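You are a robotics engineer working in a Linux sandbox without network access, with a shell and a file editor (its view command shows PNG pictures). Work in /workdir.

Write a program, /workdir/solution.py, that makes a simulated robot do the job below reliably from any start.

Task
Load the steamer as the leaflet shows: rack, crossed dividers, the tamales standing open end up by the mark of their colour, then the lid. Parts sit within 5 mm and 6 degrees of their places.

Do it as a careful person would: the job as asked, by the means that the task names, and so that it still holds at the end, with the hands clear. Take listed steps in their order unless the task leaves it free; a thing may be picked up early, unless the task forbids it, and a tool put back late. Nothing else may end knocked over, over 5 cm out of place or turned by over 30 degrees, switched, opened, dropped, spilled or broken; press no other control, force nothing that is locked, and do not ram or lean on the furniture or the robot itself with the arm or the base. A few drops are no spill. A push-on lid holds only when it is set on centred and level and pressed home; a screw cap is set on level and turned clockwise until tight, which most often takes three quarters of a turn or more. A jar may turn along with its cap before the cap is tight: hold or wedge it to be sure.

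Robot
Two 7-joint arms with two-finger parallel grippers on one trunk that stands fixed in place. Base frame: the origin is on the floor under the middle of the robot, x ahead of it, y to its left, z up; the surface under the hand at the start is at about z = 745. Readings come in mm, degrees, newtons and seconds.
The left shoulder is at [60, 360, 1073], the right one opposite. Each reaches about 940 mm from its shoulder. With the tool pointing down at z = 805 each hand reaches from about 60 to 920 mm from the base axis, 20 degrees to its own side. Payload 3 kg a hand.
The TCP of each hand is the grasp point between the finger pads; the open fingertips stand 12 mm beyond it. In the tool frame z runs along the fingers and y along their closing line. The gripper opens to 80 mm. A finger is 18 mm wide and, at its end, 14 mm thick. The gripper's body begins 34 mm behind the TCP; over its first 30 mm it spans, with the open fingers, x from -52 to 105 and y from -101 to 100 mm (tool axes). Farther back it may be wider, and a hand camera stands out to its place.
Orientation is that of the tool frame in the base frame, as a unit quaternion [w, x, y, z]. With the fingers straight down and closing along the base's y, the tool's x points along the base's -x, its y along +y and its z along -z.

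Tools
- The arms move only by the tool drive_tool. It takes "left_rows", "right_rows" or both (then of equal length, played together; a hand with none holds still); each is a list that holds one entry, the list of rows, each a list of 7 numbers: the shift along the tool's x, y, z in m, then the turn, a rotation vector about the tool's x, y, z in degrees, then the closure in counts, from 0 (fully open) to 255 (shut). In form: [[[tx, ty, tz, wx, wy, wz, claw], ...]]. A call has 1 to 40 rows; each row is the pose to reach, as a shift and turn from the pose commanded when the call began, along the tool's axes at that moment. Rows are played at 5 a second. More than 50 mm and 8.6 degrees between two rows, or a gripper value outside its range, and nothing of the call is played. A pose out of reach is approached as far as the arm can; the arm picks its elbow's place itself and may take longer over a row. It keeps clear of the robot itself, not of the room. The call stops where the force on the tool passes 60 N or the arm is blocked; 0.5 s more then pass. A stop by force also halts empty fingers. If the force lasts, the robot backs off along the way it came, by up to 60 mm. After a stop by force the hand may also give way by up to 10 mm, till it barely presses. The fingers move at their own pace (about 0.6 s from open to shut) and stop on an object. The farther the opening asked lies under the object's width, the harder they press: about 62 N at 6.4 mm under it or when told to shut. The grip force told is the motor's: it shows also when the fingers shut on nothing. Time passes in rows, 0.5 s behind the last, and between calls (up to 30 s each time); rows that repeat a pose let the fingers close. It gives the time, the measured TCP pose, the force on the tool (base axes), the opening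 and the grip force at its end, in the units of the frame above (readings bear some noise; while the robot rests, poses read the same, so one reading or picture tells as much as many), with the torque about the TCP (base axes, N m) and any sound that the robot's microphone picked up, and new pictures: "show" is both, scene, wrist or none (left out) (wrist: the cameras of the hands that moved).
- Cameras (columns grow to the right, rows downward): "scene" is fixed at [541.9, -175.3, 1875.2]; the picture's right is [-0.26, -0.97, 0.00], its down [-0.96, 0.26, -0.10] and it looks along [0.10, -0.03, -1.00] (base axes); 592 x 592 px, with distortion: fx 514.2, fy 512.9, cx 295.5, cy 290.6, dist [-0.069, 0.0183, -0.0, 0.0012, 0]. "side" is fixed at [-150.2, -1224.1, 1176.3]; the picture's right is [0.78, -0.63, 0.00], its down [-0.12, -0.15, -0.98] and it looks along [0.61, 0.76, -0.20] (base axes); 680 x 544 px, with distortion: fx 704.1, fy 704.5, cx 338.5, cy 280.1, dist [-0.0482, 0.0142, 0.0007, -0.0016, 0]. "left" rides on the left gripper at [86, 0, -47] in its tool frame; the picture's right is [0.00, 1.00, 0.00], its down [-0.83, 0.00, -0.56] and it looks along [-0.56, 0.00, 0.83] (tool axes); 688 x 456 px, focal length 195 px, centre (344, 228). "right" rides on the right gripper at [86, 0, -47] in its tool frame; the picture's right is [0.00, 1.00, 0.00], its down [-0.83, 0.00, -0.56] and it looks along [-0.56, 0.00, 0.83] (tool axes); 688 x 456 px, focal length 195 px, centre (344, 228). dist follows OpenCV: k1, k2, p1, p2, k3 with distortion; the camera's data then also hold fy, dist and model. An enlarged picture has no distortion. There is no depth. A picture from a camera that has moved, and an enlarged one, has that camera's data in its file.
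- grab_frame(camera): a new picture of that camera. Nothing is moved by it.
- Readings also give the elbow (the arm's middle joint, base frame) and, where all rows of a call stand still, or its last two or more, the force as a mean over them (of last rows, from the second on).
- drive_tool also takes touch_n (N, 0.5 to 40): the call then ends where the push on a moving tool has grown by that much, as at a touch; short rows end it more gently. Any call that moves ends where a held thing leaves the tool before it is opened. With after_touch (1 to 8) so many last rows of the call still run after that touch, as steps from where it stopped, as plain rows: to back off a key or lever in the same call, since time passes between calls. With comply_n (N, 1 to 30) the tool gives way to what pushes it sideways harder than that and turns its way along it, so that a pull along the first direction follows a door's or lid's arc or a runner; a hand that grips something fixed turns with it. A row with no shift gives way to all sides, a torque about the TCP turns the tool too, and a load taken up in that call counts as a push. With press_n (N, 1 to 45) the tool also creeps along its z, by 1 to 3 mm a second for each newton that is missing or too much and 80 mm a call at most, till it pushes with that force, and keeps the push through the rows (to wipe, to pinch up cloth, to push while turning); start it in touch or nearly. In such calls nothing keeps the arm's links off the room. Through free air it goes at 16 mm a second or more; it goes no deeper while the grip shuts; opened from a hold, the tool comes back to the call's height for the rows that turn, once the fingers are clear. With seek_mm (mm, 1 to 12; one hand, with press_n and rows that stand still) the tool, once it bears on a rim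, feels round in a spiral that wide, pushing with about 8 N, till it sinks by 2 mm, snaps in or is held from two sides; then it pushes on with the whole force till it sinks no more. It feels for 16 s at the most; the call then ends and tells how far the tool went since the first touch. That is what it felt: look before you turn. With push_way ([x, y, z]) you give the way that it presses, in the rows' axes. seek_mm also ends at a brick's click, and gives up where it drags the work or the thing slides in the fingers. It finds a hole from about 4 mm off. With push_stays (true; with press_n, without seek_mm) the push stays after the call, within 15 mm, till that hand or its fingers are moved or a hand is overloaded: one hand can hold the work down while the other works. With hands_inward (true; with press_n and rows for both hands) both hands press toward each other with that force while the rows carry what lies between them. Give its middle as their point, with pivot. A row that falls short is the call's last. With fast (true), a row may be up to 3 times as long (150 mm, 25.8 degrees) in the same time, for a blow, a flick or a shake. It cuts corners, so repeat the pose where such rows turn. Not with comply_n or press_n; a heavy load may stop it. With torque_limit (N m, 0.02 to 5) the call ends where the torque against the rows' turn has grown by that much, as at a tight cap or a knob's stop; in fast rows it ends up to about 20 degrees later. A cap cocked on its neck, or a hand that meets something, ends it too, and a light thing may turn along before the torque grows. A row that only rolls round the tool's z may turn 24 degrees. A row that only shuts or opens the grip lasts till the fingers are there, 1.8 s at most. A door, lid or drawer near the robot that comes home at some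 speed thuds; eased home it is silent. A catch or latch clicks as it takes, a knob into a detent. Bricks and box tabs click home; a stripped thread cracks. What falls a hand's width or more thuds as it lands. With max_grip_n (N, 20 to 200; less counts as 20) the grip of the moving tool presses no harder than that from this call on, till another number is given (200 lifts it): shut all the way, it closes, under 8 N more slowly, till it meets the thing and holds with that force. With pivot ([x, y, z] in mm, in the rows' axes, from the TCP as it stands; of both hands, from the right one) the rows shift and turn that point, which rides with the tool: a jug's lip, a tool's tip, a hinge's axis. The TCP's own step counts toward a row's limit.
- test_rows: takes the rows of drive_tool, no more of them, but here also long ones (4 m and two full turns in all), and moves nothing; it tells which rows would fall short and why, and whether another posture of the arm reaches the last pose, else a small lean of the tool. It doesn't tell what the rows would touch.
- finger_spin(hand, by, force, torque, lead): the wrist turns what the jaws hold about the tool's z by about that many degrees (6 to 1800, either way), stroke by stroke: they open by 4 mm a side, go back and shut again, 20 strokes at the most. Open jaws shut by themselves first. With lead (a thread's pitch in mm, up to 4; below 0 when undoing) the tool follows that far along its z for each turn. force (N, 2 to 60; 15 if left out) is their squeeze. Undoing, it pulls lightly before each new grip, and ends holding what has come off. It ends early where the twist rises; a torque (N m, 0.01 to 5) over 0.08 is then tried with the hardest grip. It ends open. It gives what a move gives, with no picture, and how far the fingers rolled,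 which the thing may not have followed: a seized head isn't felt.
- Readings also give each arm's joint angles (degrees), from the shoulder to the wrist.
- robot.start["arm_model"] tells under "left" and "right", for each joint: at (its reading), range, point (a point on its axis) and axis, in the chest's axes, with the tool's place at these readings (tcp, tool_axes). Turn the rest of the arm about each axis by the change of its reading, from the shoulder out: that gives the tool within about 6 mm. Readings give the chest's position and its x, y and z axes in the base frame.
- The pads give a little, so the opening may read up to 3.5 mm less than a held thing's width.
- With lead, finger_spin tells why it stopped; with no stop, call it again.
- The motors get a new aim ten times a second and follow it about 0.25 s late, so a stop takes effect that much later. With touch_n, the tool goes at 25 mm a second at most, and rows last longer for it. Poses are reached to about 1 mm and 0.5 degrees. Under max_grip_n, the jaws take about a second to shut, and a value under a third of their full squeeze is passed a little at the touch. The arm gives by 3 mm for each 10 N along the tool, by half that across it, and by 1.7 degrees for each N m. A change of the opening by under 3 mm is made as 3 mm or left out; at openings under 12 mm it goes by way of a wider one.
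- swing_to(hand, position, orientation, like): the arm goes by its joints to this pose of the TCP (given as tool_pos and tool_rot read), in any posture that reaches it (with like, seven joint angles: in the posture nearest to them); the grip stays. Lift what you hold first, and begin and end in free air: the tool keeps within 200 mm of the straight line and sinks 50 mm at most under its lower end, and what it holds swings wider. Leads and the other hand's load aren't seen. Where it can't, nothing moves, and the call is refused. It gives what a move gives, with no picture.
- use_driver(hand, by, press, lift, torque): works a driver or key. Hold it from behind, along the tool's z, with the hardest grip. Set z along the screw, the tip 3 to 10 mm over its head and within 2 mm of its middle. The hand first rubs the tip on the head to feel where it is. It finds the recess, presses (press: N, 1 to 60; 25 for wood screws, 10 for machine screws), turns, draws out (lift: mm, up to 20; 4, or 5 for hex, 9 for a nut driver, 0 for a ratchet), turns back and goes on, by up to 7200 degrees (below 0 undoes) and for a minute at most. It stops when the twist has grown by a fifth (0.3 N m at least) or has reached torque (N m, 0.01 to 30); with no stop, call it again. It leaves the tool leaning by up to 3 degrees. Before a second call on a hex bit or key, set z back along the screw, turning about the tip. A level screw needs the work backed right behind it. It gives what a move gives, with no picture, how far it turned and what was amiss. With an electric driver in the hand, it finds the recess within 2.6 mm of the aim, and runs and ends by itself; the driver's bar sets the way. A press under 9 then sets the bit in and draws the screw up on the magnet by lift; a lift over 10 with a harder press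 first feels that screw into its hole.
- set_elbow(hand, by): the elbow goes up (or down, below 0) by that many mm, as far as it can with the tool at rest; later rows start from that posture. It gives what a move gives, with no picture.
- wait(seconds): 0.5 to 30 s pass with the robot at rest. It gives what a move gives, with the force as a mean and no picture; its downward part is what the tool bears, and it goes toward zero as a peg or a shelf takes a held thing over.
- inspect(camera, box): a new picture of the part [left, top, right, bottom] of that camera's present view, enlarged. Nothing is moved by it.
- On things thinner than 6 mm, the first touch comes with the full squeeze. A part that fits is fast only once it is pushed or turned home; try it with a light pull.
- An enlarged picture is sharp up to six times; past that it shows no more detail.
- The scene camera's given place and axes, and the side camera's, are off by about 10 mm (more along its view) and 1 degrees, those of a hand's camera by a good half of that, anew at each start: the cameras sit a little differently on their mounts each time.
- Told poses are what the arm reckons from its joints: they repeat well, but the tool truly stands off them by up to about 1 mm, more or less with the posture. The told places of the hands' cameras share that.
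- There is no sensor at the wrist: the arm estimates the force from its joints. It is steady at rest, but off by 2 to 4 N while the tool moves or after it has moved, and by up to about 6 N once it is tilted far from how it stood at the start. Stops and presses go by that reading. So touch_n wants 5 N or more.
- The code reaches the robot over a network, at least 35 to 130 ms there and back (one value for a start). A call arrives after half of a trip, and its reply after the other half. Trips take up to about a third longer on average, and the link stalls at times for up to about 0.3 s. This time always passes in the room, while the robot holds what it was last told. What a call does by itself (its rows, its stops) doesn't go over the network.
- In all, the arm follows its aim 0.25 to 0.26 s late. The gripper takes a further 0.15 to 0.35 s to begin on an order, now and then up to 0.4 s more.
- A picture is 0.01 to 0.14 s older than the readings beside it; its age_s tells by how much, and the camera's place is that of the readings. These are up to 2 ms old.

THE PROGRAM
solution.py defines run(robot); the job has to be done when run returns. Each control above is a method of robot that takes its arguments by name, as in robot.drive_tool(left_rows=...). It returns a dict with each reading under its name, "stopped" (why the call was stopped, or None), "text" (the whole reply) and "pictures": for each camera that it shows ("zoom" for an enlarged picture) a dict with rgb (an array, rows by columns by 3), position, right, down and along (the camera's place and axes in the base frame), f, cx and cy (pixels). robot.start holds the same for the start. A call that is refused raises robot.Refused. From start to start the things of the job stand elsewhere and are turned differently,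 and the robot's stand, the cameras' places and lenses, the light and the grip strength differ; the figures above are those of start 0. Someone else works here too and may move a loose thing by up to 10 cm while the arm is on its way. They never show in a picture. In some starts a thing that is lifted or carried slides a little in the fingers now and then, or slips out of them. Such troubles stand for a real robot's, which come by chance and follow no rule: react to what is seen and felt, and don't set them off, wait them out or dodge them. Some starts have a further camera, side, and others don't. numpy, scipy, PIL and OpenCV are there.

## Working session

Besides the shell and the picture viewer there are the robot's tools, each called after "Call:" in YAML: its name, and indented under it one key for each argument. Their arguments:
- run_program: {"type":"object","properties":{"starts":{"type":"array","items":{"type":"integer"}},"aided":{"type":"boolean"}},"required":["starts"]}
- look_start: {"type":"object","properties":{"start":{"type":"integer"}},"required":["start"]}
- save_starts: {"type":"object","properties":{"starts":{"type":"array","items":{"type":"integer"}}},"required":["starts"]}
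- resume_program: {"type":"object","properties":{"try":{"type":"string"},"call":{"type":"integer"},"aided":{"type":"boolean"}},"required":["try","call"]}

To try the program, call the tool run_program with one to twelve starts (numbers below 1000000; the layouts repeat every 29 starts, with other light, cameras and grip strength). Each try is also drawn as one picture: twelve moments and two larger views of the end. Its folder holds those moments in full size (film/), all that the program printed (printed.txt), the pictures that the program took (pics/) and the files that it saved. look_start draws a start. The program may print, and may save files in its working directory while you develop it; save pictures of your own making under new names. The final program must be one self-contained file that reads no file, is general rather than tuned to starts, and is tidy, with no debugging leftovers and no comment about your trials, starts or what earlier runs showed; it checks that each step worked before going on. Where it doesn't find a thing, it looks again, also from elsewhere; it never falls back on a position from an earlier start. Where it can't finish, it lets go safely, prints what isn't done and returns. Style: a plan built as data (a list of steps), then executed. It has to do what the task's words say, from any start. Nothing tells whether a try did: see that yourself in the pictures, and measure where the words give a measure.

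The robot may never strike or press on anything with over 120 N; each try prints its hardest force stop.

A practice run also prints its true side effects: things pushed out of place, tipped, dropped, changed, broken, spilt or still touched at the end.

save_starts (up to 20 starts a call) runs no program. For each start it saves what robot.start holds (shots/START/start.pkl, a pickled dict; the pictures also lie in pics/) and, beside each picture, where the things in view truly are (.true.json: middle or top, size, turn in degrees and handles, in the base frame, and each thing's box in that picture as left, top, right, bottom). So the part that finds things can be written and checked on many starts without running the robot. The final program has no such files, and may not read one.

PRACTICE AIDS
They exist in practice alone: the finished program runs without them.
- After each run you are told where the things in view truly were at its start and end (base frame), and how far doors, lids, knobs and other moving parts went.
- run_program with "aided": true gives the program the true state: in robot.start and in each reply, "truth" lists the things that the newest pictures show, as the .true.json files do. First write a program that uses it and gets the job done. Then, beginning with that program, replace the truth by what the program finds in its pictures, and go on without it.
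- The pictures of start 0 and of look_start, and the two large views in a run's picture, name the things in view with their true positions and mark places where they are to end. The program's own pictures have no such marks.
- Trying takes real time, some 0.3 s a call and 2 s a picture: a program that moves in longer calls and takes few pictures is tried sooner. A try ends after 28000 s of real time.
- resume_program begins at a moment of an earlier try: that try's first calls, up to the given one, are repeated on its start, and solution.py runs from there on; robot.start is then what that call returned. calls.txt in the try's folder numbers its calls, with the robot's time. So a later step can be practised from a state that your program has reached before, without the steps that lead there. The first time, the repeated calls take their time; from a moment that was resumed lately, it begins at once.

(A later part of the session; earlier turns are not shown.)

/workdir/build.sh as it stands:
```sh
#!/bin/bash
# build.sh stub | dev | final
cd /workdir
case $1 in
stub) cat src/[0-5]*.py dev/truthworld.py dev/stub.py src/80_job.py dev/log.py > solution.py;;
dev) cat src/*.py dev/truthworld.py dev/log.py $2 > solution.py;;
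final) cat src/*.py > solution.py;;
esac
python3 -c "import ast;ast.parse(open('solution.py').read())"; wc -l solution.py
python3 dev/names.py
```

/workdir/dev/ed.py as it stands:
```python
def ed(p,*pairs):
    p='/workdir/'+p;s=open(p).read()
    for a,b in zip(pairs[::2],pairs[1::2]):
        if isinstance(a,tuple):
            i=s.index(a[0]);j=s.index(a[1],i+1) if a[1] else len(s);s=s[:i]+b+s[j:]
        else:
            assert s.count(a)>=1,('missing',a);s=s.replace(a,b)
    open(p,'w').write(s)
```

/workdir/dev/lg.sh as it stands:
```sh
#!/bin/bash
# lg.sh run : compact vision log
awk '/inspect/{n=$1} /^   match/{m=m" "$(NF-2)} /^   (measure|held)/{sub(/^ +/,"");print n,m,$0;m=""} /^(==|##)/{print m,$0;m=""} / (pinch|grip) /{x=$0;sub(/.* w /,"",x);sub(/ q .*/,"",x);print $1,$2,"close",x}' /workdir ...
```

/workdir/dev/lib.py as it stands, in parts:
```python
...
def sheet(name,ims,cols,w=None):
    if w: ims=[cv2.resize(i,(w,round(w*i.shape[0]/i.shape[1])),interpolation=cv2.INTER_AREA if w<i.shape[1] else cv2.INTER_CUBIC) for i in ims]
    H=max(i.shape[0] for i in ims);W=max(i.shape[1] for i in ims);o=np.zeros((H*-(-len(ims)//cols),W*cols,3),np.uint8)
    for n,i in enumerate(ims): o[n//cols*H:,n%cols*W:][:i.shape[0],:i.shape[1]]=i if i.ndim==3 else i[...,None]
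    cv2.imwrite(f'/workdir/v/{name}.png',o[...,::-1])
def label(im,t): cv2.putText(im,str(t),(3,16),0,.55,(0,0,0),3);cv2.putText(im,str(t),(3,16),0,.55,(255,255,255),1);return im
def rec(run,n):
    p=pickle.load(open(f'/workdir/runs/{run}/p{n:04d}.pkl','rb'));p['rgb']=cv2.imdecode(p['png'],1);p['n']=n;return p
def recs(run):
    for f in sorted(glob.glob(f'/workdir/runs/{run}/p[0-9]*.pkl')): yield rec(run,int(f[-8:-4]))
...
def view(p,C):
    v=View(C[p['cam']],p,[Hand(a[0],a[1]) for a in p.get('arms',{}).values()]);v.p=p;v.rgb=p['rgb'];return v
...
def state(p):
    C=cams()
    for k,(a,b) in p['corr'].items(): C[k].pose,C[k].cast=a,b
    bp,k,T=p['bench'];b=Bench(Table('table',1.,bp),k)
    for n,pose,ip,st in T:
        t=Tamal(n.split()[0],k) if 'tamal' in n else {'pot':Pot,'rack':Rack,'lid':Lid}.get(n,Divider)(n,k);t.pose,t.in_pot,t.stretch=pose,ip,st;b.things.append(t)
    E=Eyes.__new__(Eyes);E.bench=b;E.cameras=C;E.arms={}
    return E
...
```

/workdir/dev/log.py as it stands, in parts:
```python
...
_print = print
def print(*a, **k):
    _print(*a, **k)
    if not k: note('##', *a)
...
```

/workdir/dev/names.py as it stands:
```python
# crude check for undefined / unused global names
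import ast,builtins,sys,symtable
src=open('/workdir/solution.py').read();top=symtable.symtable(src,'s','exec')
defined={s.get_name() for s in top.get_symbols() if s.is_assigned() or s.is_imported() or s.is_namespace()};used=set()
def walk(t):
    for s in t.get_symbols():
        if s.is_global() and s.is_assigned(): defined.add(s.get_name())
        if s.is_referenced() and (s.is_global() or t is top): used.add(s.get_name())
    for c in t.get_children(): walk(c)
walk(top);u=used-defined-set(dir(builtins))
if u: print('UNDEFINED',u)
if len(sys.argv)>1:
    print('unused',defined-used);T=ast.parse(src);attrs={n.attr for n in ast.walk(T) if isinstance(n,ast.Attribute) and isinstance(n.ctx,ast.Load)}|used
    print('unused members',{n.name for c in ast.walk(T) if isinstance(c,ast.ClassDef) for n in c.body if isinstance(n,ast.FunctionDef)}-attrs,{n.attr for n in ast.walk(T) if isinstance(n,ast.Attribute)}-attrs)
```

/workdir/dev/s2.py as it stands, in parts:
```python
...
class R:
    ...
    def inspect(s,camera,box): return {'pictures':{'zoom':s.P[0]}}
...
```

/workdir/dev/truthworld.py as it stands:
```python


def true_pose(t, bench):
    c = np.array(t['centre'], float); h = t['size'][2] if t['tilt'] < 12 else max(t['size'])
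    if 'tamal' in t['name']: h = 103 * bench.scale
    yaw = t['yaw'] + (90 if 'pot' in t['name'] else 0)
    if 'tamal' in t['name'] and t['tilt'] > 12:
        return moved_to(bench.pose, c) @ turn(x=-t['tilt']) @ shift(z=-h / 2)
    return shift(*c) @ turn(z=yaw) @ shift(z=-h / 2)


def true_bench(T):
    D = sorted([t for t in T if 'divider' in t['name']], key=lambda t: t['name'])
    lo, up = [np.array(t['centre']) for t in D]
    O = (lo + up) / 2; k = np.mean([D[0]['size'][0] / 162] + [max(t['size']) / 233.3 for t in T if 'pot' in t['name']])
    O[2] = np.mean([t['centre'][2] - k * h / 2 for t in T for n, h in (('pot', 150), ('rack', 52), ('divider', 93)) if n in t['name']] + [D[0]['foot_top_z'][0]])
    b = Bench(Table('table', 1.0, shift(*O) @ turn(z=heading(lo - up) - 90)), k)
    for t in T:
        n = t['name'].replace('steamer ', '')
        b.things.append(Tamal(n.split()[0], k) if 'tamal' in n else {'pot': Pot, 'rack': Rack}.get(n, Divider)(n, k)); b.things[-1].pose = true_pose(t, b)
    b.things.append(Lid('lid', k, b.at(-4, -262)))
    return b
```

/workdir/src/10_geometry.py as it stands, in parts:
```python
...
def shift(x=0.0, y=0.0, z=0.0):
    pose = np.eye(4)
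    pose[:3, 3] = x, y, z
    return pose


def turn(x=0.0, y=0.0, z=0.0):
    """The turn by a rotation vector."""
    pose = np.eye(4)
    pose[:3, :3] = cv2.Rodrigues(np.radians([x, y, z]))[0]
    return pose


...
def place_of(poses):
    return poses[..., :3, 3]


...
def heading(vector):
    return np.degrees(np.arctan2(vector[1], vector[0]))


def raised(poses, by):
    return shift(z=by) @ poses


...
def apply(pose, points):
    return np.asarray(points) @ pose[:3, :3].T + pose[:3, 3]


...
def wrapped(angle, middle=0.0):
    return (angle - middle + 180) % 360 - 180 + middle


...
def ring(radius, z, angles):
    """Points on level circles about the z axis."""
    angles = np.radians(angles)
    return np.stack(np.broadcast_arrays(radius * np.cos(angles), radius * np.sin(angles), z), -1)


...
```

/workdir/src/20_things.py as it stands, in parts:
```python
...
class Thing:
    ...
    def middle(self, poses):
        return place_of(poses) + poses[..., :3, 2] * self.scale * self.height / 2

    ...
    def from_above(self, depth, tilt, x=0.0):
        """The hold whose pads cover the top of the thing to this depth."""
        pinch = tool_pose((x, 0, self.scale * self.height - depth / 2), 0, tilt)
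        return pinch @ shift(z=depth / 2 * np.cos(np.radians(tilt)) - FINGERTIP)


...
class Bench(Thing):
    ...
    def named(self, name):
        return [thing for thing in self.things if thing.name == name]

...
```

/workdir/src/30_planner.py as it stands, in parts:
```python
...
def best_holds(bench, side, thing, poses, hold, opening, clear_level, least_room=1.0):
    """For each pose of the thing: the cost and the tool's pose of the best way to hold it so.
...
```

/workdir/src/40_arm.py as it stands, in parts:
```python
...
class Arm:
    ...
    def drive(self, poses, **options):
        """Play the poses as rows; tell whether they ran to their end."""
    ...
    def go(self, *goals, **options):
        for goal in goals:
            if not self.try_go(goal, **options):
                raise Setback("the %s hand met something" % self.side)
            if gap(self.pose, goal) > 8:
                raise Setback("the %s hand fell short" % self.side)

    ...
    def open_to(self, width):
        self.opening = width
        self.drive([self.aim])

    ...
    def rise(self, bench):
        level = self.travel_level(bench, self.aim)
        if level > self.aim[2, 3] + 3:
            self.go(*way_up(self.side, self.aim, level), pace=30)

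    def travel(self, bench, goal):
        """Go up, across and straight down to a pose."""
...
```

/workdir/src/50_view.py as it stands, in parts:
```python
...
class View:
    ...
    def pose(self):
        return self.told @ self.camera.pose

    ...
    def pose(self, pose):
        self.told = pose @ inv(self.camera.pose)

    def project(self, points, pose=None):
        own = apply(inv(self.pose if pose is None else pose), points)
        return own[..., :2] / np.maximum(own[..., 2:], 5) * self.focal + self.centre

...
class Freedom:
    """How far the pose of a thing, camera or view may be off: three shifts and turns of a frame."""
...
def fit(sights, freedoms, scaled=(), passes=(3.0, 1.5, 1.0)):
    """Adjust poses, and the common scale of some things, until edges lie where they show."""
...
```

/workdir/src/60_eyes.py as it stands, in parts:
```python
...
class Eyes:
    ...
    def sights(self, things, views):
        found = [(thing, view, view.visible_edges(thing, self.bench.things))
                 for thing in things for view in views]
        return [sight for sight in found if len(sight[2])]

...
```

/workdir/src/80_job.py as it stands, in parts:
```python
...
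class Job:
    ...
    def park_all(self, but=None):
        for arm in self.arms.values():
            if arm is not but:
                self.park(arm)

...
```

Call:
run_program:
  starts: [3,30]
  aided: true

```text
start 3: the program ran to its end; ended at 220 s after 134 calls; force stops 0; side effects: none; picture: runs/049_start3/film.png
truly, at the start (base frame, mm): steamer pot middle [720.0, -81.0, 840.0], turned -94.0 degrees; steamer rack middle [826.0, 174.0, 790.0], turned -91.0 degrees; lower divider middle [819.0, 48.0, 811.0], turned -1.0 degrees; upper divider middle [815.0, -225.0, 811.0], turned -1.0 degrees; green tamal middle [612.0, -408.0, 816.0], turned -91.0 degrees; green tamal middle [614.0, -270.0, 816.0], turned -91.0 degrees; green tamal middle [688.0, 163.0, 816.0], turned -91.0 degrees; red tamal middle [681.0, -340.0, 816.0], turned -91.0 degrees; red tamal middle [687.0, 94.0, 816.0], turned -91.0 degrees; red tamal middle [622.0, 233.0, 816.0], turned -91.0 degrees; pink tamal middle [682.0, -271.0, 816.0], turned -91.0 degrees; pink tamal middle [724.0, 310.0, 806.0], turned 142.0 degrees; pink tamal middle [621.0, 164.0, 816.0], turned -91.0 degrees; yellow tamal middle [706.0, -441.0, 816.0], turned -84.0 degrees; yellow tamal middle [613.0, -339.0, 816.0], turned -91.0 degrees; yellow tamal middle [620.0, 95.0, 816.0], turned -91.0 degrees
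truly, at the end (base frame, mm): steamer pot middle [680.0, -87.0, 840.0], turned -93.0 degrees; steamer rack middle [688.0, -88.0, 794.0], turned -94.0 degrees; lower divider middle [819.0, 48.0, 811.0], turned -1.0 degrees; upper divider middle [815.0, -225.0, 811.0], turned -1.0 degrees; green tamal middle [612.0, -408.0, 816.0], turned -91.0 degrees; green tamal middle [614.0, -270.0, 816.0], turned -91.0 degrees; green tamal middle [688.0, 163.0, 816.0], turned -91.0 degrees; red tamal middle [681.0, -340.0, 816.0], turned -91.0 degrees; red tamal middle [687.0, 94.0, 816.0], turned -91.0 degrees; red tamal middle [622.0, 233.0, 816.0], turned -91.0 degrees; pink tamal middle [682.0, -271.0, 816.0], turned -91.0 degrees; pink tamal middle [724.0, 310.0, 806.0], turned 142.0 degrees; pink tamal middle [621.0, 164.0, 816.0], turned -91.0 degrees; yellow tamal middle [706.0, -441.0, 816.0], turned -84.0 degrees; yellow tamal middle [613.0, -339.0, 816.0], turned -91.0 degrees; yellow tamal middle [620.0, 95.0, 816.0], turned -91.0 degrees
put in the rack: no grasp brings the rack to its place
put in the rack: no grasp brings the rack to its place
put in the rack: no grasp brings the rack to its place
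put in the rack: no grasp brings the rack to its place
Not done: put in the rack; put in the lower divider; put in the upper divider; stand green tamal 1; stand green tamal 2; stand green tamal 3; stand red tamal 1; stand red tamal 2; stand red tamal 3; stand pink tamal 1; stand pink tamal 2; stand pink tamal 3; stand yellow tamal 1; stand yellow tamal 2; stand yellow tamal 3; put on the lid; clear the hands

start 30: the program ran to its end; ended at 1212 s after 821 calls; force stops 0; side effects: none; picture: runs/049_start30/film.png
truly, at the start (base frame, mm): steamer pot middle [741.0, -203.0, 832.0], turned 88.0 degrees; steamer rack middle [887.0, 56.0, 783.0], turned -95.0 degrees; lower divider middle [871.0, -67.0, 803.0], turned -5.0 degrees; upper divider middle [848.0, -333.0, 803.0], turned -5.0 degrees; green tamal middle [664.0, -525.0, 808.0], turned 92.0 degrees; green tamal middle [649.0, -362.0, 808.0], turned -95.0 degrees; green tamal middle [752.0, 55.0, 808.0], turned -95.0 degrees; red tamal middle [709.0, -435.0, 808.0], turned -95.0 degrees; red tamal middle [746.0, -12.0, 808.0], turned -95.0 degrees; red tamal middle [692.0, 129.0, 808.0], turned -95.0 degrees; pink tamal middle [715.0, -368.0, 808.0], turned -95.0 degrees; pink tamal middle [764.0, 222.0, 789.0], turned -71.0 degrees; pink tamal middle [686.0, 61.0, 808.0], turned -95.0 degrees; yellow tamal middle [715.0, -586.0, 799.0], turned -64.0 degrees; yellow tamal middle [643.0, -430.0, 808.0], turned -95.0 degrees; yellow tamal middle [680.0, -6.0, 808.0], turned -95.0 degrees
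truly, at the end (base frame, mm): steamer pot middle [723.0, -190.0, 832.0], turned 86.0 degrees; steamer rack middle [724.0, -190.0, 786.0], turned -99.0 degrees; lower divider middle [723.0, -190.0, 833.0], turned -95.0 degrees; upper divider middle [723.0, -190.0, 833.0], turned -4.0 degrees; green tamal middle [706.0, -127.0, 838.0], turned 17.0 degrees; green tamal middle [663.0, -165.0, 838.0], turned 42.0 degrees; green tamal middle [699.0, -160.0, 838.0], turned -82.0 degrees; red tamal middle [698.0, -249.0, 838.0], turned 171.0 degrees; red tamal middle [661.0, -207.0, 838.0], turned -119.0 degrees; red tamal middle [696.0, -216.0, 838.0], turned 171.0 degrees; pink tamal middle [738.0, -251.0, 838.0], turned 61.0 degrees; pink tamal middle [748.0, -219.0, 838.0], turned 127.0 degrees; pink tamal middle [782.0, -215.0, 838.0], turned -78.0 degrees; yellow tamal middle [748.0, -164.0, 838.0], turned 91.0 degrees; yellow tamal middle [748.0, -130.0, 838.0], turned -39.0 degrees; yellow tamal middle [785.0, -174.0, 838.0], turned 130.0 degrees
stand pink tamal 3: no grasp brings the pink tamal to its place
The steamer is loaded.
```

View /workdir/runs/049_start30/film.png

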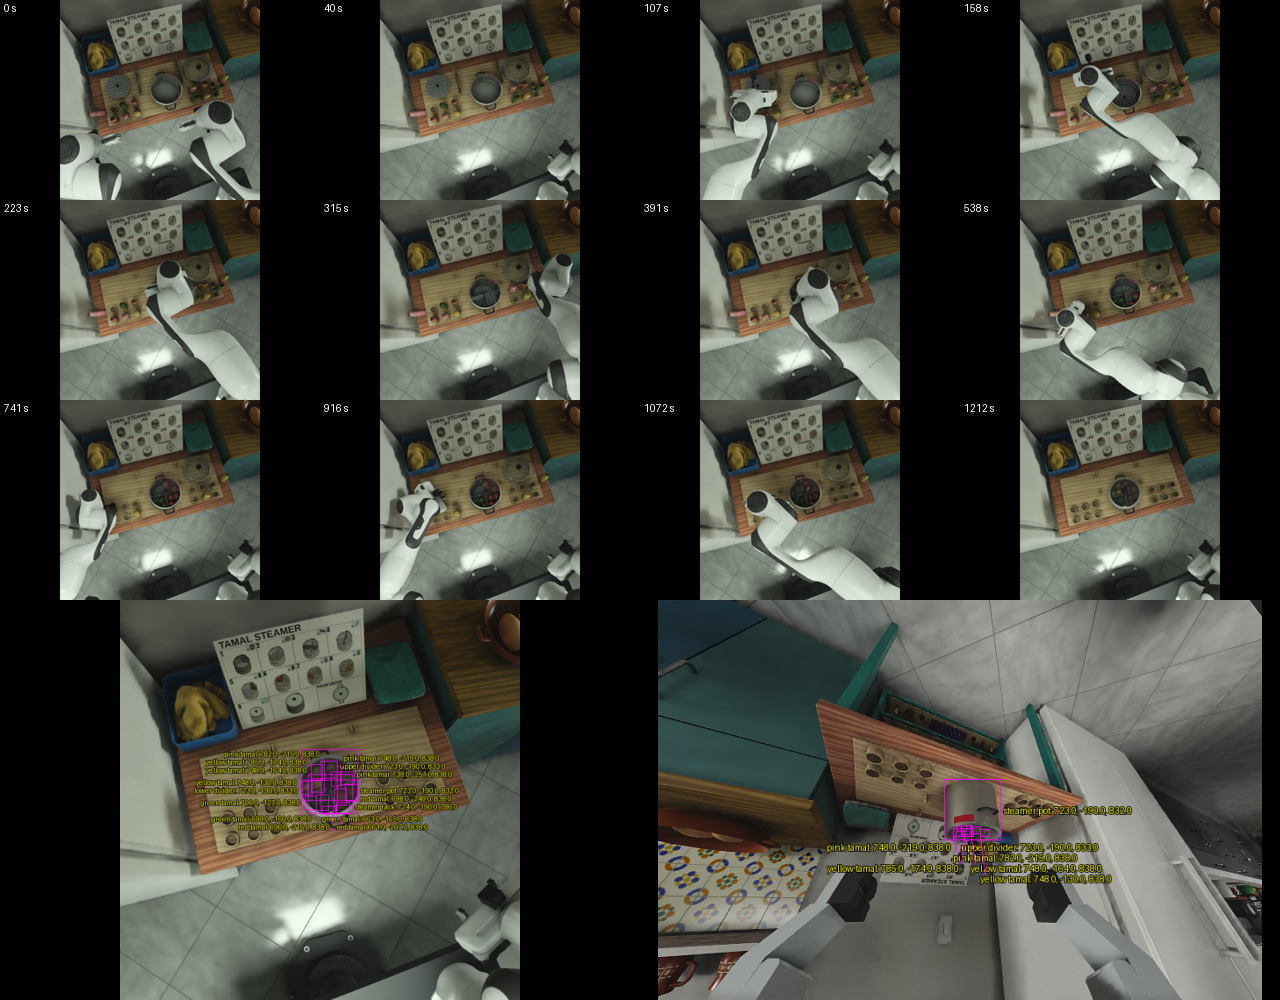

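```bash
cd /workdir; dev/lg.sh 049_start3 | tail -n +18 | cut -c1-170 | grep -v -E ' m (green|red|pink|yellow|lid|lower|upper)' | head -40; dev/lg.sh 049_start30 | grep -v close | tail -n +18 | grep -E 'inpot|##|==' | grep -v held | cut -c1-150
```

```text
30 0.47 m pot [-0.4 0.4 -0.6] 0.2/0 yaw -0.0
32 0.52 m pot [-0.4 0.4 -0.7] 0.2/0 yaw 0.0
34 0.51 m pot [-0.6 0.5 -0.5] 0.4/0 yaw -0.0
37 80.5 close 3.8 60.3
44 0.50 m pot [-0.4 0.6 -0.6] 0.3/0 yaw -0.1
 == approach rack left 0
48 0.65 m rack [0.1 -0.7 -0.6] 0.1/0
50 0.67 m rack [0. -0.7 -0.7] 0.1/0
52 0.68 m rack [-0. -0.6 -0.7] 0.1/0
54 102.5 close 14.3 59.8
60 0.44 0.59 held [0.7 -0.3 29.4] rack [-0.1 -0.1 0.] 0.3/0 inpot [-2.1 0.6 204.5] pot [-0.4 0.1 -0.5] 0.2/0 yaw -0.2
68 0.43 0.60 held [0.5 0.1 29.3] rack [0.5 -0.4 -0.5] 0.3/0 inpot [-0.6 -0.6 191.1] pot [0. 0.1 -0.6] 0.1/0 yaw -0.2
76 0.53 m rack [-0.4 0.1 -1.6] 0.3/0 inpot [7.7 -0.5 30.]
 ## put in the rack: no grasp brings the rack to its place
98 0.65 0.64 m pot [0.1 -0.3 -0.2] 0.1/0 yaw -0.2
98 0.56 0.56 m rack [-0.4 -0.1 -1.1] 0.3/0 inpot [7.5 -0.3 30.1]
 ## put in the rack: no grasp brings the rack to its place
116 0.63 0.63 m pot [0.1 -0.4 -0.1] 0.2/0 yaw -0.2
116 0.54 0.54 m rack [-0.6 -0.3 -0.9] 0.2/0 inpot [7.5 -0.4 30.3]
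 ## put in the rack: no grasp brings the rack to its place
134 0.63 0.63 m pot [0.2 -0.3 0.] 0.0/0 yaw -0.2
134 0.55 0.55 m rack [-0.4 -0.2 -0.7] 0.3/0 inpot [7.4 -0.5 30.3]
 ## put in the rack: no grasp brings the rack to its place
 ## Not done: put in the rack; put in the lower; put in the upper divider; stand green 1; stand green tamal 2; stand green tamal 3; stand red tamal 1; stand red tamal 2; 
 == approach rack left 30
82 0.55 m rack [-0.2 0.6 -0.2] 0.8/0 inpot [-0. 0.1 29.8]
 == approach lower right 20
116 0.59 m lower [1.1 2.2 -0.5] 1.8/0 yaw -0.5 inpot [-1.8 -1.8 76.1]
 == approach upper right 2
143 0.58 m upper [-0.4 -0.8 -0.7] 1.1/0 yaw -0.3 inpot [-0.3 0.6 75.7]
 == approach green right 5
184 0.12 m green [0.3 -0.7 -0.4] 0.4/0 inpot [60.5 -20. 81.2]
 == approach green right 5
224 0.35 m green [-1.8 -0.7 -0.4] 2.8/0 inpot [23. -60.9 81.1]
 == approach green right 10
274 0.13 m green [-2.2 -1.7 -0.5] 0.8/0 inpot [27. -26.5 81.1]
 == approach red right 5
319 0.23 m red [-1.9 0.7 -0.4] 1.4/0 inpot [22. 60.3 81.1]
 == approach red right 5
360 0.27 m red [-0.8 1.3 -0.2] 1.6/0 inpot [60.7 19.9 81.1]
 == approach red right 10
402 0.15 m red [-0.6 0.5 -0.4] 1.9/0 inpot [24.8 27.7 81.1]
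 == approach pink right 5
446 0.24 m pink [-0.2 -0.8 -0.8] 0.3/0 inpot [-61. 21.2 81.2]
 == approach pink right 5
488 0.16 m pink [1.7 1.7 -0.7] 3.9/0 inpot [-21.8 57.8 81.1]
 == approach pink left 14
 ## stand pink 3: no grasp brings the pink tamal to its place
 == approach pink left 51
 == approach pink right 26
649 0.20 m pink [-1.4 1.7 -0.8] 0.2/0 inpot [-26.5 25.1 81.1]
 == approach yellow right 5
690 0.15 m yellow [-0.3 0.7 -0.3] 2.5/0 inpot [-21.2 -62.4 81.1]
 == approach yellow right 5
738 0.39 m yellow [-1.4 0.7 0.1] 0.9/0 inpot [-59.6 -20.6 81.1]
 == approach yellow right 5
785 0.19 m yellow [-0.8 0.9 0.2] 3.3/0 inpot [-22.8 -28.5 81.]
 == approach lid right 4
 ## The steamer is loaded.
```

```bash
cd /workdir && grep -E '^(5[3-9]|6[0-9]|7[0-6]) ' runs/049_start3/log.txt | cut -c1-190; for r in runs/029* runs/030* runs/031* runs/049*; do [ -f $r/log.txt ] && echo $r $(grep -E 'approach rack' $r/log.txt | head -1) $(grep -E 'measure rack.*inpot' $r/log.txt | head -1); done; cat dev/dims.json | head -50
```

```text
53 101.3 l settle approach take [826.1 173.3 818.6] F [-0.9 -0.5 -0.2] w 28.6 0.0 q [ 12  65   3  53  -3  62 -15]
54 102.5 l grip close_on take [826.  173.3 818.6] F [-1.9 -0.5  0.4] w 14.3 59.8 q [ 12  65   3  53  -3  62 -15]
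55 104.3 l take [825.9 173.2 853.4] F [ 0.1 -0.6 -1.7] w 14.3 59.7 q [ 12  61   3  54  -3  64 -15]
56 106.8 l rise travel set_down [826.1 173.3 995.8] F [ 1.2  0.4 -0.5] w 14.3 59.7 q [ 12  55   4  44  -3  80 -15]
57 109.3 l travel set_down [678.5 -86.4 996.5] F [ 0.   0.  -0.3] w 14.3 59.9 q [32 46  7 61 -6 73  5]
58 110.1 l travel set_down [678.6 -86.3 996.4] F [ 0.   0.4 -0.4] w 14.3 59.9 q [31 46  7 62 -6 73  5]
59 inspect left measure_held set_down
60 inspect right look_across measure_held set_down
61 111.6 l settle set_down [679.5 -86.3 981.4] F [-0.4 -1.2 -0.3] w 14.3 60.5 q [31 46  7 62 -6 71  5]
62 112.4 l settle set_down [679.8 -86.  981.6] F [-0.5 -1.3 -0.8] w 14.3 59.9 q [31 46  7 62 -6 72  5]
63 113.2 l settle set_down [679.8 -86.  981.6] F [-0.4 -1.1 -0.5] w 14.3 59.9 q [31 46  7 62 -6 72  5]
64 114.0 l settle set_down [680.1 -87.7 982.3] F [-0.3 -0.8 -1.3] w 14.3 59.9 q [31 47  7 62 -6 72  5]
65 114.7 l settle set_down [679.2 -87.2 981.8] F [-0.8 -1.  -1. ] w 14.3 59.7 q [31 46  7 62 -6 72  5]
66 115.5 l settle set_down [679.8 -87.7 982.8] F [-0.9 -0.5 -1.1] w 14.3 59.9 q [32 47  7 62 -6 72  5]
67 inspect left measure_held set_down
68 inspect right look_across measure_held set_down
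69 116.7 l settle set_down [680.  -87.4 980.7] F [-0.6  0.1 -1. ] w 14.3 60.2 q [32 47  7 62 -6 72  5]
70 121.8 l lower set_down [680.2 -87.  888.2] F [-0.3 -1.3 -1.5] w 14.3 59.8 q [31 52  7 67 -6 61  6]
71 123.3 l release set_down [680.1 -87.  888.3] F [-0.7 -0.9  0.2] w 18.3 0.0 q [31 52  7 67 -6 61  6]
72 124.7 l look_in _li set_down [679.6 -86.9 922.8] F [-0.3 -0.5  0.4] w 18.3 0.0 q [31 49  7 67 -6 64  6]
73 inspect left look_in _li set_down
74 126.2 l look_in _li set_down [679.8 -87.  958.3] F [1.  0.7 0.6] w 18.3 0.0 q [31 47  7 65 -6 68  5]
75 inspect left look_in _li set_down
76 inspect right look_across look_in _li
runs/029_start3
runs/029_start32
runs/029_start5
runs/029_start7
runs/030_start3 == approach rack left lean 0 measure rack err [ 0.4 0.9 -1.2] lean 0.2/0 inpot [ 2.7 1.2 29.8]
runs/031_start3
runs/031_start30
runs/031_start36 == approach rack left lean 6 measure rack err [-1.2 0.7 -0.1] lean 0.3/0 inpot [ 0.6 4.3 31.5]
runs/031_start5
runs/031_start61 == approach rack left lean 0 measure rack err [-0.2 0.2 -0.3] lean 0.2/0 inpot [ 2.5 -0.9 31. ]
runs/031_start7 == approach rack left lean 6 measure rack err [-0.6 0.2 -0.2] lean 0.1/0 inpot [-1. 3.6 31.9]
runs/049_start3 == approach rack left lean 0 measure rack err [-0.4 0.1 -1.6] lean 0.3/0 inpot [ 7.7 -0.5 30. ]
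runs/049_start30 == approach rack left lean 30 measure rack err [-0.2 0.6 -0.2] lean 0.8/0 inpot [-0. 0.1 29.8]
{"front": -220.7928404424598, "back": 88.45927242939831, "right": -366.49040931187994, "left": 364.01598187963896, "rim_r": 84.54069519250507, "rim_z": 150.24920750999235, "rim_t": 2.331489745626622, "m_half": 20.105948367690317, "m_z": 130.95003280716543, "m_zo": 125.15761621698766, "m_in": 81.90818114732834, "rack_r": 75.1533052811656, "rack_z": 27.509489539752167, "knob_r": 7.279070633020504, "lid_r": 88.20943548391335, "lid_z": 11.122302473715813, "lid_ri": 77.62658903833326, "lid_zi": 11.73728974739608, "lk_r": 15.23293571455673, "lk_z": 42.60432359946435, "p_back": 9.284913810399905, "p_back2": 8.683803313609427, "p_root": -7.211725483956288, "p_tip": 7.744646466083637}
```

```bash
cd /workdir && grep -n inspect runs/049_start30/log.txt | sed -n 18,42p | tr '\n' ';'; cd dev; python3 - <<'EOF'
from lib import *
ims=[]
for p in recs('049_start30'):
    if 90<p['n']<150 and 'measure_held' in p['stack']: ims.append(label(p['rgb'].copy(),p['n']))
    if p['n']>150: break
sheet('c1',ims[:2]+ims[4:6],2,600)
EOF
```

```text
116:54 inspect left approach take;120:56 inspect left approach take;124:58 inspect left approach take;133:65 inspect left measure_held set_down;134:66 inspect right look_across measure_held set_down;139:68 inspect left measure_held set_down;140:69 inspect right look_across measure_held set_down;153:79 inspect left look_in _li set_down;155:81 inspect left look_in _li set_down;156:82 inspect right look_across look_in _li;166:89 inspect right approach take;170:91 inspect right approach take;174:93 inspect right approach take;185:102 inspect right measure_held set_down;186:103 inspect left look_across measure_held set_down;192:106 inspect right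 measure_held set_down;193:107 inspect left look_across measure_held set_down;202:113 inspect right look_in _li set_down;204:115 inspect right look_in _li set_down;205:116 inspect left look_across look_in _li;212:120 inspect right approach take;216:122 inspect right approach take;220:124 inspect right approach take;228:130 inspect right measure_held set_down;229:131 inspect left look_across measure_held set_down;
```

View /workdir/v/c1.png

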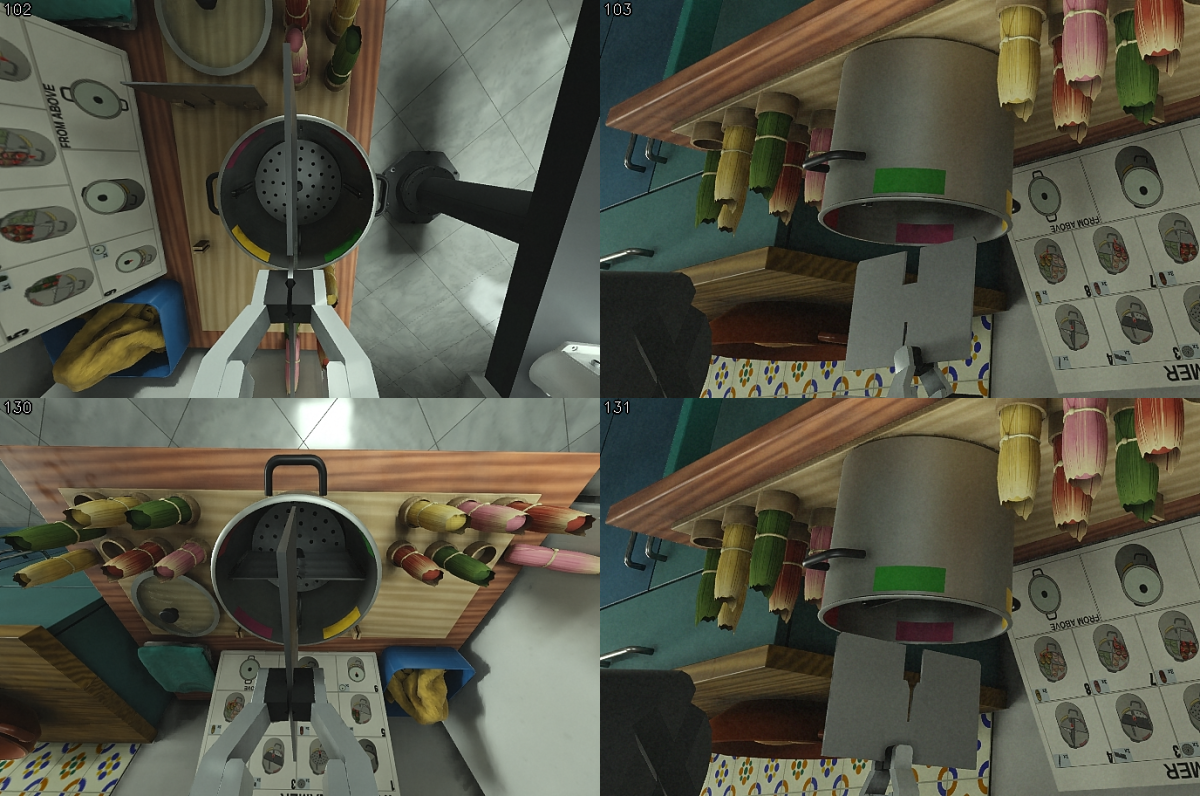

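```bash
cd /workdir/dev && python3 - <<'EOF'
from lib import *
for run in ('030_start3','031_start36','031_start61','031_start7','049_start3','049_start30'):
    for p in recs(run):
        if 'look_in' in p['stack'] and p['bench'][2][p['focus']][0]=='rack':
            T={t['name']:t for t in p['truth']}
            if 'steamer rack' not in T: continue
            d=np.array(T['steamer rack']['centre'])-T['steamer pot']['centre'];d[2]=0
            print(run,p['n'],d,'tool',d@p['arms'][p['cam']][0][:3,:3],T['steamer rack'], heading(p['arms'][p['cam']][0][:3,1]));break
EOF
cd ..; cat > dev/x8.py <<'EOF'

def _run(robot):
    job = Job(robot); R = robot.robot
    seen = {(t['name'], tuple(t['centre'])): t for t in robot.start['truth']}
    job.bench = job.eyes.bench = b = true_bench(list(seen.values())); rng = np.random.default_rng(1)
    arm = job.arms['left']; job.park_all(but=arm); arm.rise(b); t = b.named('rack')[0]
    def where():
        x = [x for x in R.inspect(camera='left', box=[250, 150, 450, 350])['truth'] if 'rack' in x['name']][0]; return np.array(x['centre']), x['yaw']
    home = t.middle(t.pose); now = home; yaw = 0; first = True
    for depth, tilt, force, wide in ((9, 0, 200, 4), (9, 0, 200, 40), (9, 0, 20, 4), (16, 0, 200, 3), (9, 25, 200, 4), (4, 0, 20, 4)):
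        cc, p = best_holds(b, 'left', t, t.pose[None], t.from_above(depth, tilt), 30, 0); p = p[0]
        _print(depth, tilt, force, wide, end=': ')
        for i in range(6):
            q = shift(*(now - home)[:2] + rng.normal(0, .5, 2)) @ p
            arm.open_to(30)
            if first: arm.travel(b, raised(q, 30)); first = False
            arm.go(raised(q, 30), q, pace=15); arm.opening = 0; arm.drive([arm.aim] * 3, max_grip_n=force)
            g = place_of(arm.pose); arm.go(raised(q, 30), raised(p, 68), pace=15); robot.wait(seconds=3); was = now + place_of(arm.pose) - g
            arm.open_to(arm.width + wide); now, y = where()
            _print('%.0f,%.0f/%.0f' % (*((now - was) * [1, 1, 0] @ p[:3, :3])[:2], wrapped(y - yaw)), end='  '); yaw = y
        _print()
EOF
./build.sh dev dev/x8.py
```

```text
030_start3 68 [3. 0. 0.] tool [ 2.99 -0.23 -0.06] {'name': 'steamer rack', 'centre': [683.0, -103.0, 794.0], 'size': [154.0, 154.0, 54.0], 'yaw': 133.0, 'tilt': 0, 'foot_top_z': [767.0, 821.0]} -94.46632689302358
031_start36 71 [1. 4. 0.] tool [-1.06 -3.98 -0.1 ] {'name': 'steamer rack', 'centre': [706.0, -35.0, 780.0], 'size': [160.0, 160.0, 56.0], 'yaw': -160.0, 'tilt': 0, 'foot_top_z': [752.0, 808.0]} -118.98387337125509
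031_start61 72 [ 3. -1.  0.] tool [2.86 1.36 0.  ] {'name': 'steamer rack', 'centre': [682.0, -88.0, 794.0], 'size': [154.0, 154.0, 54.0], 'yaw': 116.0, 'tilt': 0, 'foot_top_z': [767.0, 821.0]} -83.00421232606608
031_start7 72 [-1.  3.  0.] tool [-2.67 -1.68 -0.28] {'name': 'steamer rack', 'centre': [706.0, -34.0, 780.0], 'size': [160.0, 160.0, 56.0], 'yaw': -170.0, 'tilt': 0, 'foot_top_z': [752.0, 808.0]} -129.551118359357
049_start3 73 [ 8. -1.  0.] tool [-7.25  3.52  0.06] {'name': 'steamer rack', 'centre': [688.0, -88.0, 794.0], 'size': [154.0, 154.0, 54.0], 'yaw': -94.0, 'tilt': 0, 'foot_top_z': [767.0, 821.0]} 57.00805056894156
049_start30 79 [0. 0. 0.] tool [0. 0. 0.] {'name': 'steamer rack', 'centre': [723.0, -190.0, 786.0], 'size': [150.0, 150.0, 53.0], 'yaw': -99.0, 'tilt': 0, 'foot_top_z': [760.0, 813.0]} -114.205095945443
1656 solution.py
```

Call:
run_program:
  starts: [3]
  aided: true

```text
start 3: the program ran to its end; ended at 497 s after 329 calls; force stops 0; side effects: none; picture: runs/050_start3/film.png
truly, at the start (base frame, mm): steamer pot middle [720.0, -81.0, 840.0], turned -94.0 degrees; steamer rack middle [826.0, 174.0, 790.0], turned -91.0 degrees; lower divider middle [819.0, 48.0, 811.0], turned -1.0 degrees; upper divider middle [815.0, -225.0, 811.0], turned -1.0 degrees; green tamal middle [612.0, -408.0, 816.0], turned -91.0 degrees; green tamal middle [614.0, -270.0, 816.0], turned -91.0 degrees; green tamal middle [688.0, 163.0, 816.0], turned -91.0 degrees; red tamal middle [681.0, -340.0, 816.0], turned -91.0 degrees; red tamal middle [687.0, 94.0, 816.0], turned -91.0 degrees; red tamal middle [622.0, 233.0, 816.0], turned -91.0 degrees; pink tamal middle [682.0, -271.0, 816.0], turned -91.0 degrees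; pink tamal middle [724.0, 310.0, 806.0], turned 142.0 degrees; pink tamal middle [621.0, 164.0, 816.0], turned -91.0 degrees; yellow tamal middle [706.0, -441.0, 816.0], turned -84.0 degrees; yellow tamal middle [613.0, -339.0, 816.0], turned -91.0 degrees; yellow tamal middle [620.0, 95.0, 816.0], turned -91.0 degrees
truly, at the end (base frame, mm): steamer pot middle [720.0, -81.0, 840.0], turned -94.0 degrees; steamer rack middle [828.0, 177.0, 790.0], turned -90.0 degrees; lower divider middle [819.0, 48.0, 811.0], turned -1.0 degrees; upper divider middle [815.0, -225.0, 811.0], turned -1.0 degrees; green tamal middle [612.0, -408.0, 816.0], turned -91.0 degrees; green tamal middle [614.0, -270.0, 816.0], turned -91.0 degrees; green tamal middle [688.0, 163.0, 816.0], turned -91.0 degrees; red tamal middle [681.0, -340.0, 816.0], turned -91.0 degrees; red tamal middle [687.0, 94.0, 816.0], turned -91.0 degrees; red tamal middle [622.0, 233.0, 816.0], turned -91.0 degrees; pink tamal middle [682.0, -271.0, 816.0], turned -91.0 degrees; pink tamal middle [724.0, 310.0, 806.0], turned 142.0 degrees; pink tamal middle [621.0, 164.0, 816.0], turned -91.0 degrees; yellow tamal middle [706.0, -441.0, 816.0], turned -84.0 degrees; yellow tamal middle [613.0, -339.0, 816.0], turned -91.0 degrees; yellow tamal middle [620.0, 95.0, 816.0], turned -91.0 degrees
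9 0 200 4: -0,1/-91  -0,0/0  2,-0/0  -0,0/0  1,1/0  -0,0/0  
9 0 200 40: -1,-1/0  -0,-1/-1  1,0/0  1,-0/1  -0,-0/0  1,3/1  
9 0 20 4: 0,-1/0  1,2/-1  -0,1/0  0,-1/0  -1,-0/1  0,1/0  
16 0 200 3: -0,-1/0  -0,0/0  -0,-2/0  -1,-1/0  -1,1/0  -1,0/0  
9 25 200 4: -1,-1/1  -0,0/0  -0,1/0  1,2/-1  0,1/0  0,0/0  
4 0 20 4: 0,-5/0  -1,-0/0  1,-1/0  -0,1/0  0,0/0  0,3/0
```

```bash
cd /workdir; python3 - <<'EOF'
import sys; sys.path.insert(0,'dev')
from ed import ed
ed('dev/x8.py', 'for depth, tilt, force, wide in ((9, 0, 200, 4), (9, 0, 200, 40), (9, 0, 20, 4), (16, 0, 200, 3), (9, 25, 200, 4), (4, 0, 20, 4)):',
'for depth, tilt, force, wide, lean in [(9, 0, 200, 4, l) for l in (.3, .6, 1, 2)]:',
"_print(depth, tilt, force, wide, end", "_print(lean, end", "range(6)", "range(8)",
"raised(p, 68), pace", "raised(p, 68) @ turn(*ring(lean, 0, 45 * i)), pace",
"was = now + place_of(arm.pose) - g", "was = apply(arm.pose @ inv(g), now)", "g = place_of(arm.pose);", "g = arm.pose;")
EOF
./build.sh dev dev/x8.py
```

```text
1656 solution.py
```

Call:
run_program:
  starts: [3]
  aided: true

```text
start 3: the program ran to its end; ended at 429 s after 293 calls; force stops 0; side effects: none; picture: runs/051_start3/film.png
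truly, at the start (base frame, mm): steamer pot middle [720.0, -81.0, 840.0], turned -94.0 degrees; steamer rack middle [826.0, 174.0, 790.0], turned -91.0 degrees; lower divider middle [819.0, 48.0, 811.0], turned -1.0 degrees; upper divider middle [815.0, -225.0, 811.0], turned -1.0 degrees; green tamal middle [612.0, -408.0, 816.0], turned -91.0 degrees; green tamal middle [614.0, -270.0, 816.0], turned -91.0 degrees; green tamal middle [688.0, 163.0, 816.0], turned -91.0 degrees; red tamal middle [681.0, -340.0, 816.0], turned -91.0 degrees; red tamal middle [687.0, 94.0, 816.0], turned -91.0 degrees; red tamal middle [622.0, 233.0, 816.0], turned -91.0 degrees; pink tamal middle [682.0, -271.0, 816.0], turned -91.0 degrees; pink tamal middle [724.0, 310.0, 806.0], turned 142.0 degrees; pink tamal middle [621.0, 164.0, 816.0], turned -91.0 degrees; yellow tamal middle [706.0, -441.0, 816.0], turned -84.0 degrees; yellow tamal middle [613.0, -339.0, 816.0], turned -91.0 degrees; yellow tamal middle [620.0, 95.0, 816.0], turned -91.0 degrees
truly, at the end (base frame, mm): steamer pot middle [720.0, -81.0, 840.0], turned -94.0 degrees; steamer rack middle [827.0, 172.0, 790.0], turned -87.0 degrees; lower divider middle [819.0, 48.0, 811.0], turned -1.0 degrees; upper divider middle [815.0, -225.0, 811.0], turned -1.0 degrees; green tamal middle [612.0, -408.0, 816.0], turned -91.0 degrees; green tamal middle [614.0, -270.0, 816.0], turned -91.0 degrees; green tamal middle [688.0, 163.0, 816.0], turned -91.0 degrees; red tamal middle [681.0, -340.0, 816.0], turned -91.0 degrees; red tamal middle [687.0, 94.0, 816.0], turned -91.0 degrees; red tamal middle [622.0, 233.0, 816.0], turned -91.0 degrees; pink tamal middle [682.0, -271.0, 816.0], turned -91.0 degrees;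 pink tamal middle [724.0, 310.0, 806.0], turned 142.0 degrees; pink tamal middle [621.0, 164.0, 816.0], turned -91.0 degrees; yellow tamal middle [706.0, -441.0, 816.0], turned -84.0 degrees; yellow tamal middle [613.0, -339.0, 816.0], turned -91.0 degrees; yellow tamal middle [620.0, 95.0, 816.0], turned -91.0 degrees
0.3: -0,1/-91  1,-1/-1  0,1/0  -1,0/1  0,0/0  2,1/0  -0,-0/0  -1,0/0  
0.6: 2,-1/0  -1,-1/0  0,1/0  -1,1/0  1,-1/0  -1,-0/0  0,-0/0  1,1/0  
1: 0,0/0  0,-0/0  1,-1/0  0,-1/0  0,-1/0  -2,0/1  -0,-0/0  -1,-1/0  
2: 0,-0/0  1,-1/0  3,-2/1  1,1/0  2,3/2  -1,0/0  -0,1/0  -1,-1/0
```

```bash
cd /workdir/dev && python3 - <<'EOF'
from lib import *
for run in ('031_start36','031_start7'):
    last=None
    for p in recs(run):
        T={t['name']:t for t in p['truth'] or []}
        if 'steamer rack' in T and 'steamer pot' in T and p['n']>70:
            d=tuple(np.array(T['steamer rack']['centre'])-T['steamer pot']['centre'])
            if d!=last: print(run,p['n'],p['stack'],np.array(d))
            last=d
ims=[]
for n in (107,131):
    p=rec('049_start30',n);E=state(p);v=view(p,E.cameras);t=E.bench.things[p['focus']]
    fit(E.sights([t],[v]),[Freedom(t,(3,3,3,1,1,1))])
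    xs=np.arange(-30,30,.125);zs=np.arange(95,-5,-.125)[::1]
    P=np.stack(np.broadcast_arrays(xs[None],0,zs[:,None]),-1)*t.scale
    im=cv2.remap(p['rgb'],v.project(apply(t.pose,P)).astype(np.float32),None,cv2.INTER_CUBIC)
    im[::80,::4]=255;im[::4,::80]=255;ims.append(im)
for n in (69,):
    p=rec('049_start30',n);E=state(p);v=view(p,E.cameras);t=E.bench.things[p['focus']]
    F=shift(*place_of(t.pose))@turn(z=heading(place_of(v.pose)-place_of(t.pose))+90)
    xs=np.arange(-30,30,.125);P=np.stack(np.broadcast_arrays(xs[None],0,zs[:,None]-20),-1)*t.scale
    im=cv2.remap(p['rgb'],v.project(apply(F,P)).astype(np.float32),None,cv2.INTER_CUBIC)
    im[::80,::4]=255;im[::4,::80]=255;ims.append(im)
sheet('c2',ims,3,360)
EOF
grep -E ' lower set_down' ../runs/031_start36/log.txt | head -5 | cut -c1-200
```

```text
031_start36 71 ['look_in', '_li', 'set_down'] [  1.   4. -48.]
031_start36 100 ['look_in', '_li', 'set_down'] [  1.   3. -48.]
031_start7 72 ['look_in', '_li', 'set_down'] [ -1.   3. -48.]
68 107.3 l lower set_down [703.5 -37.5 881.3] F [ 0.4 -1.1  1.5] w 14.4 53.8 q [  15   49   23   78  -22   51 -166]
96 157.6 l lower set_down [704.8 -24.2 949.9] F [ 1.1 -0.4  0.5] w 2.2 54.7 q [ 25  41   5  78   6  56 -64]
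97 165.3 l lower set_down [704.  -23.3 885. ] F [ 1.1 -3.1  1.7] w 2.2 54.1 q [ 25  45   5  80   6  50 -64]
133 229.7 r lower set_down [718.8 -38.3 947.6] F [ 0.   0.2 -1.7] w 2.2 54.0 q [   8   47   27   70  -18   72 -147]
134 237.1 r lower set_down [719.6 -38.5 881.8] F [ 0.1 -0.2 -1.2] w 2.2 54.2 q [   8   51   25   73  -20   65 -146]
```

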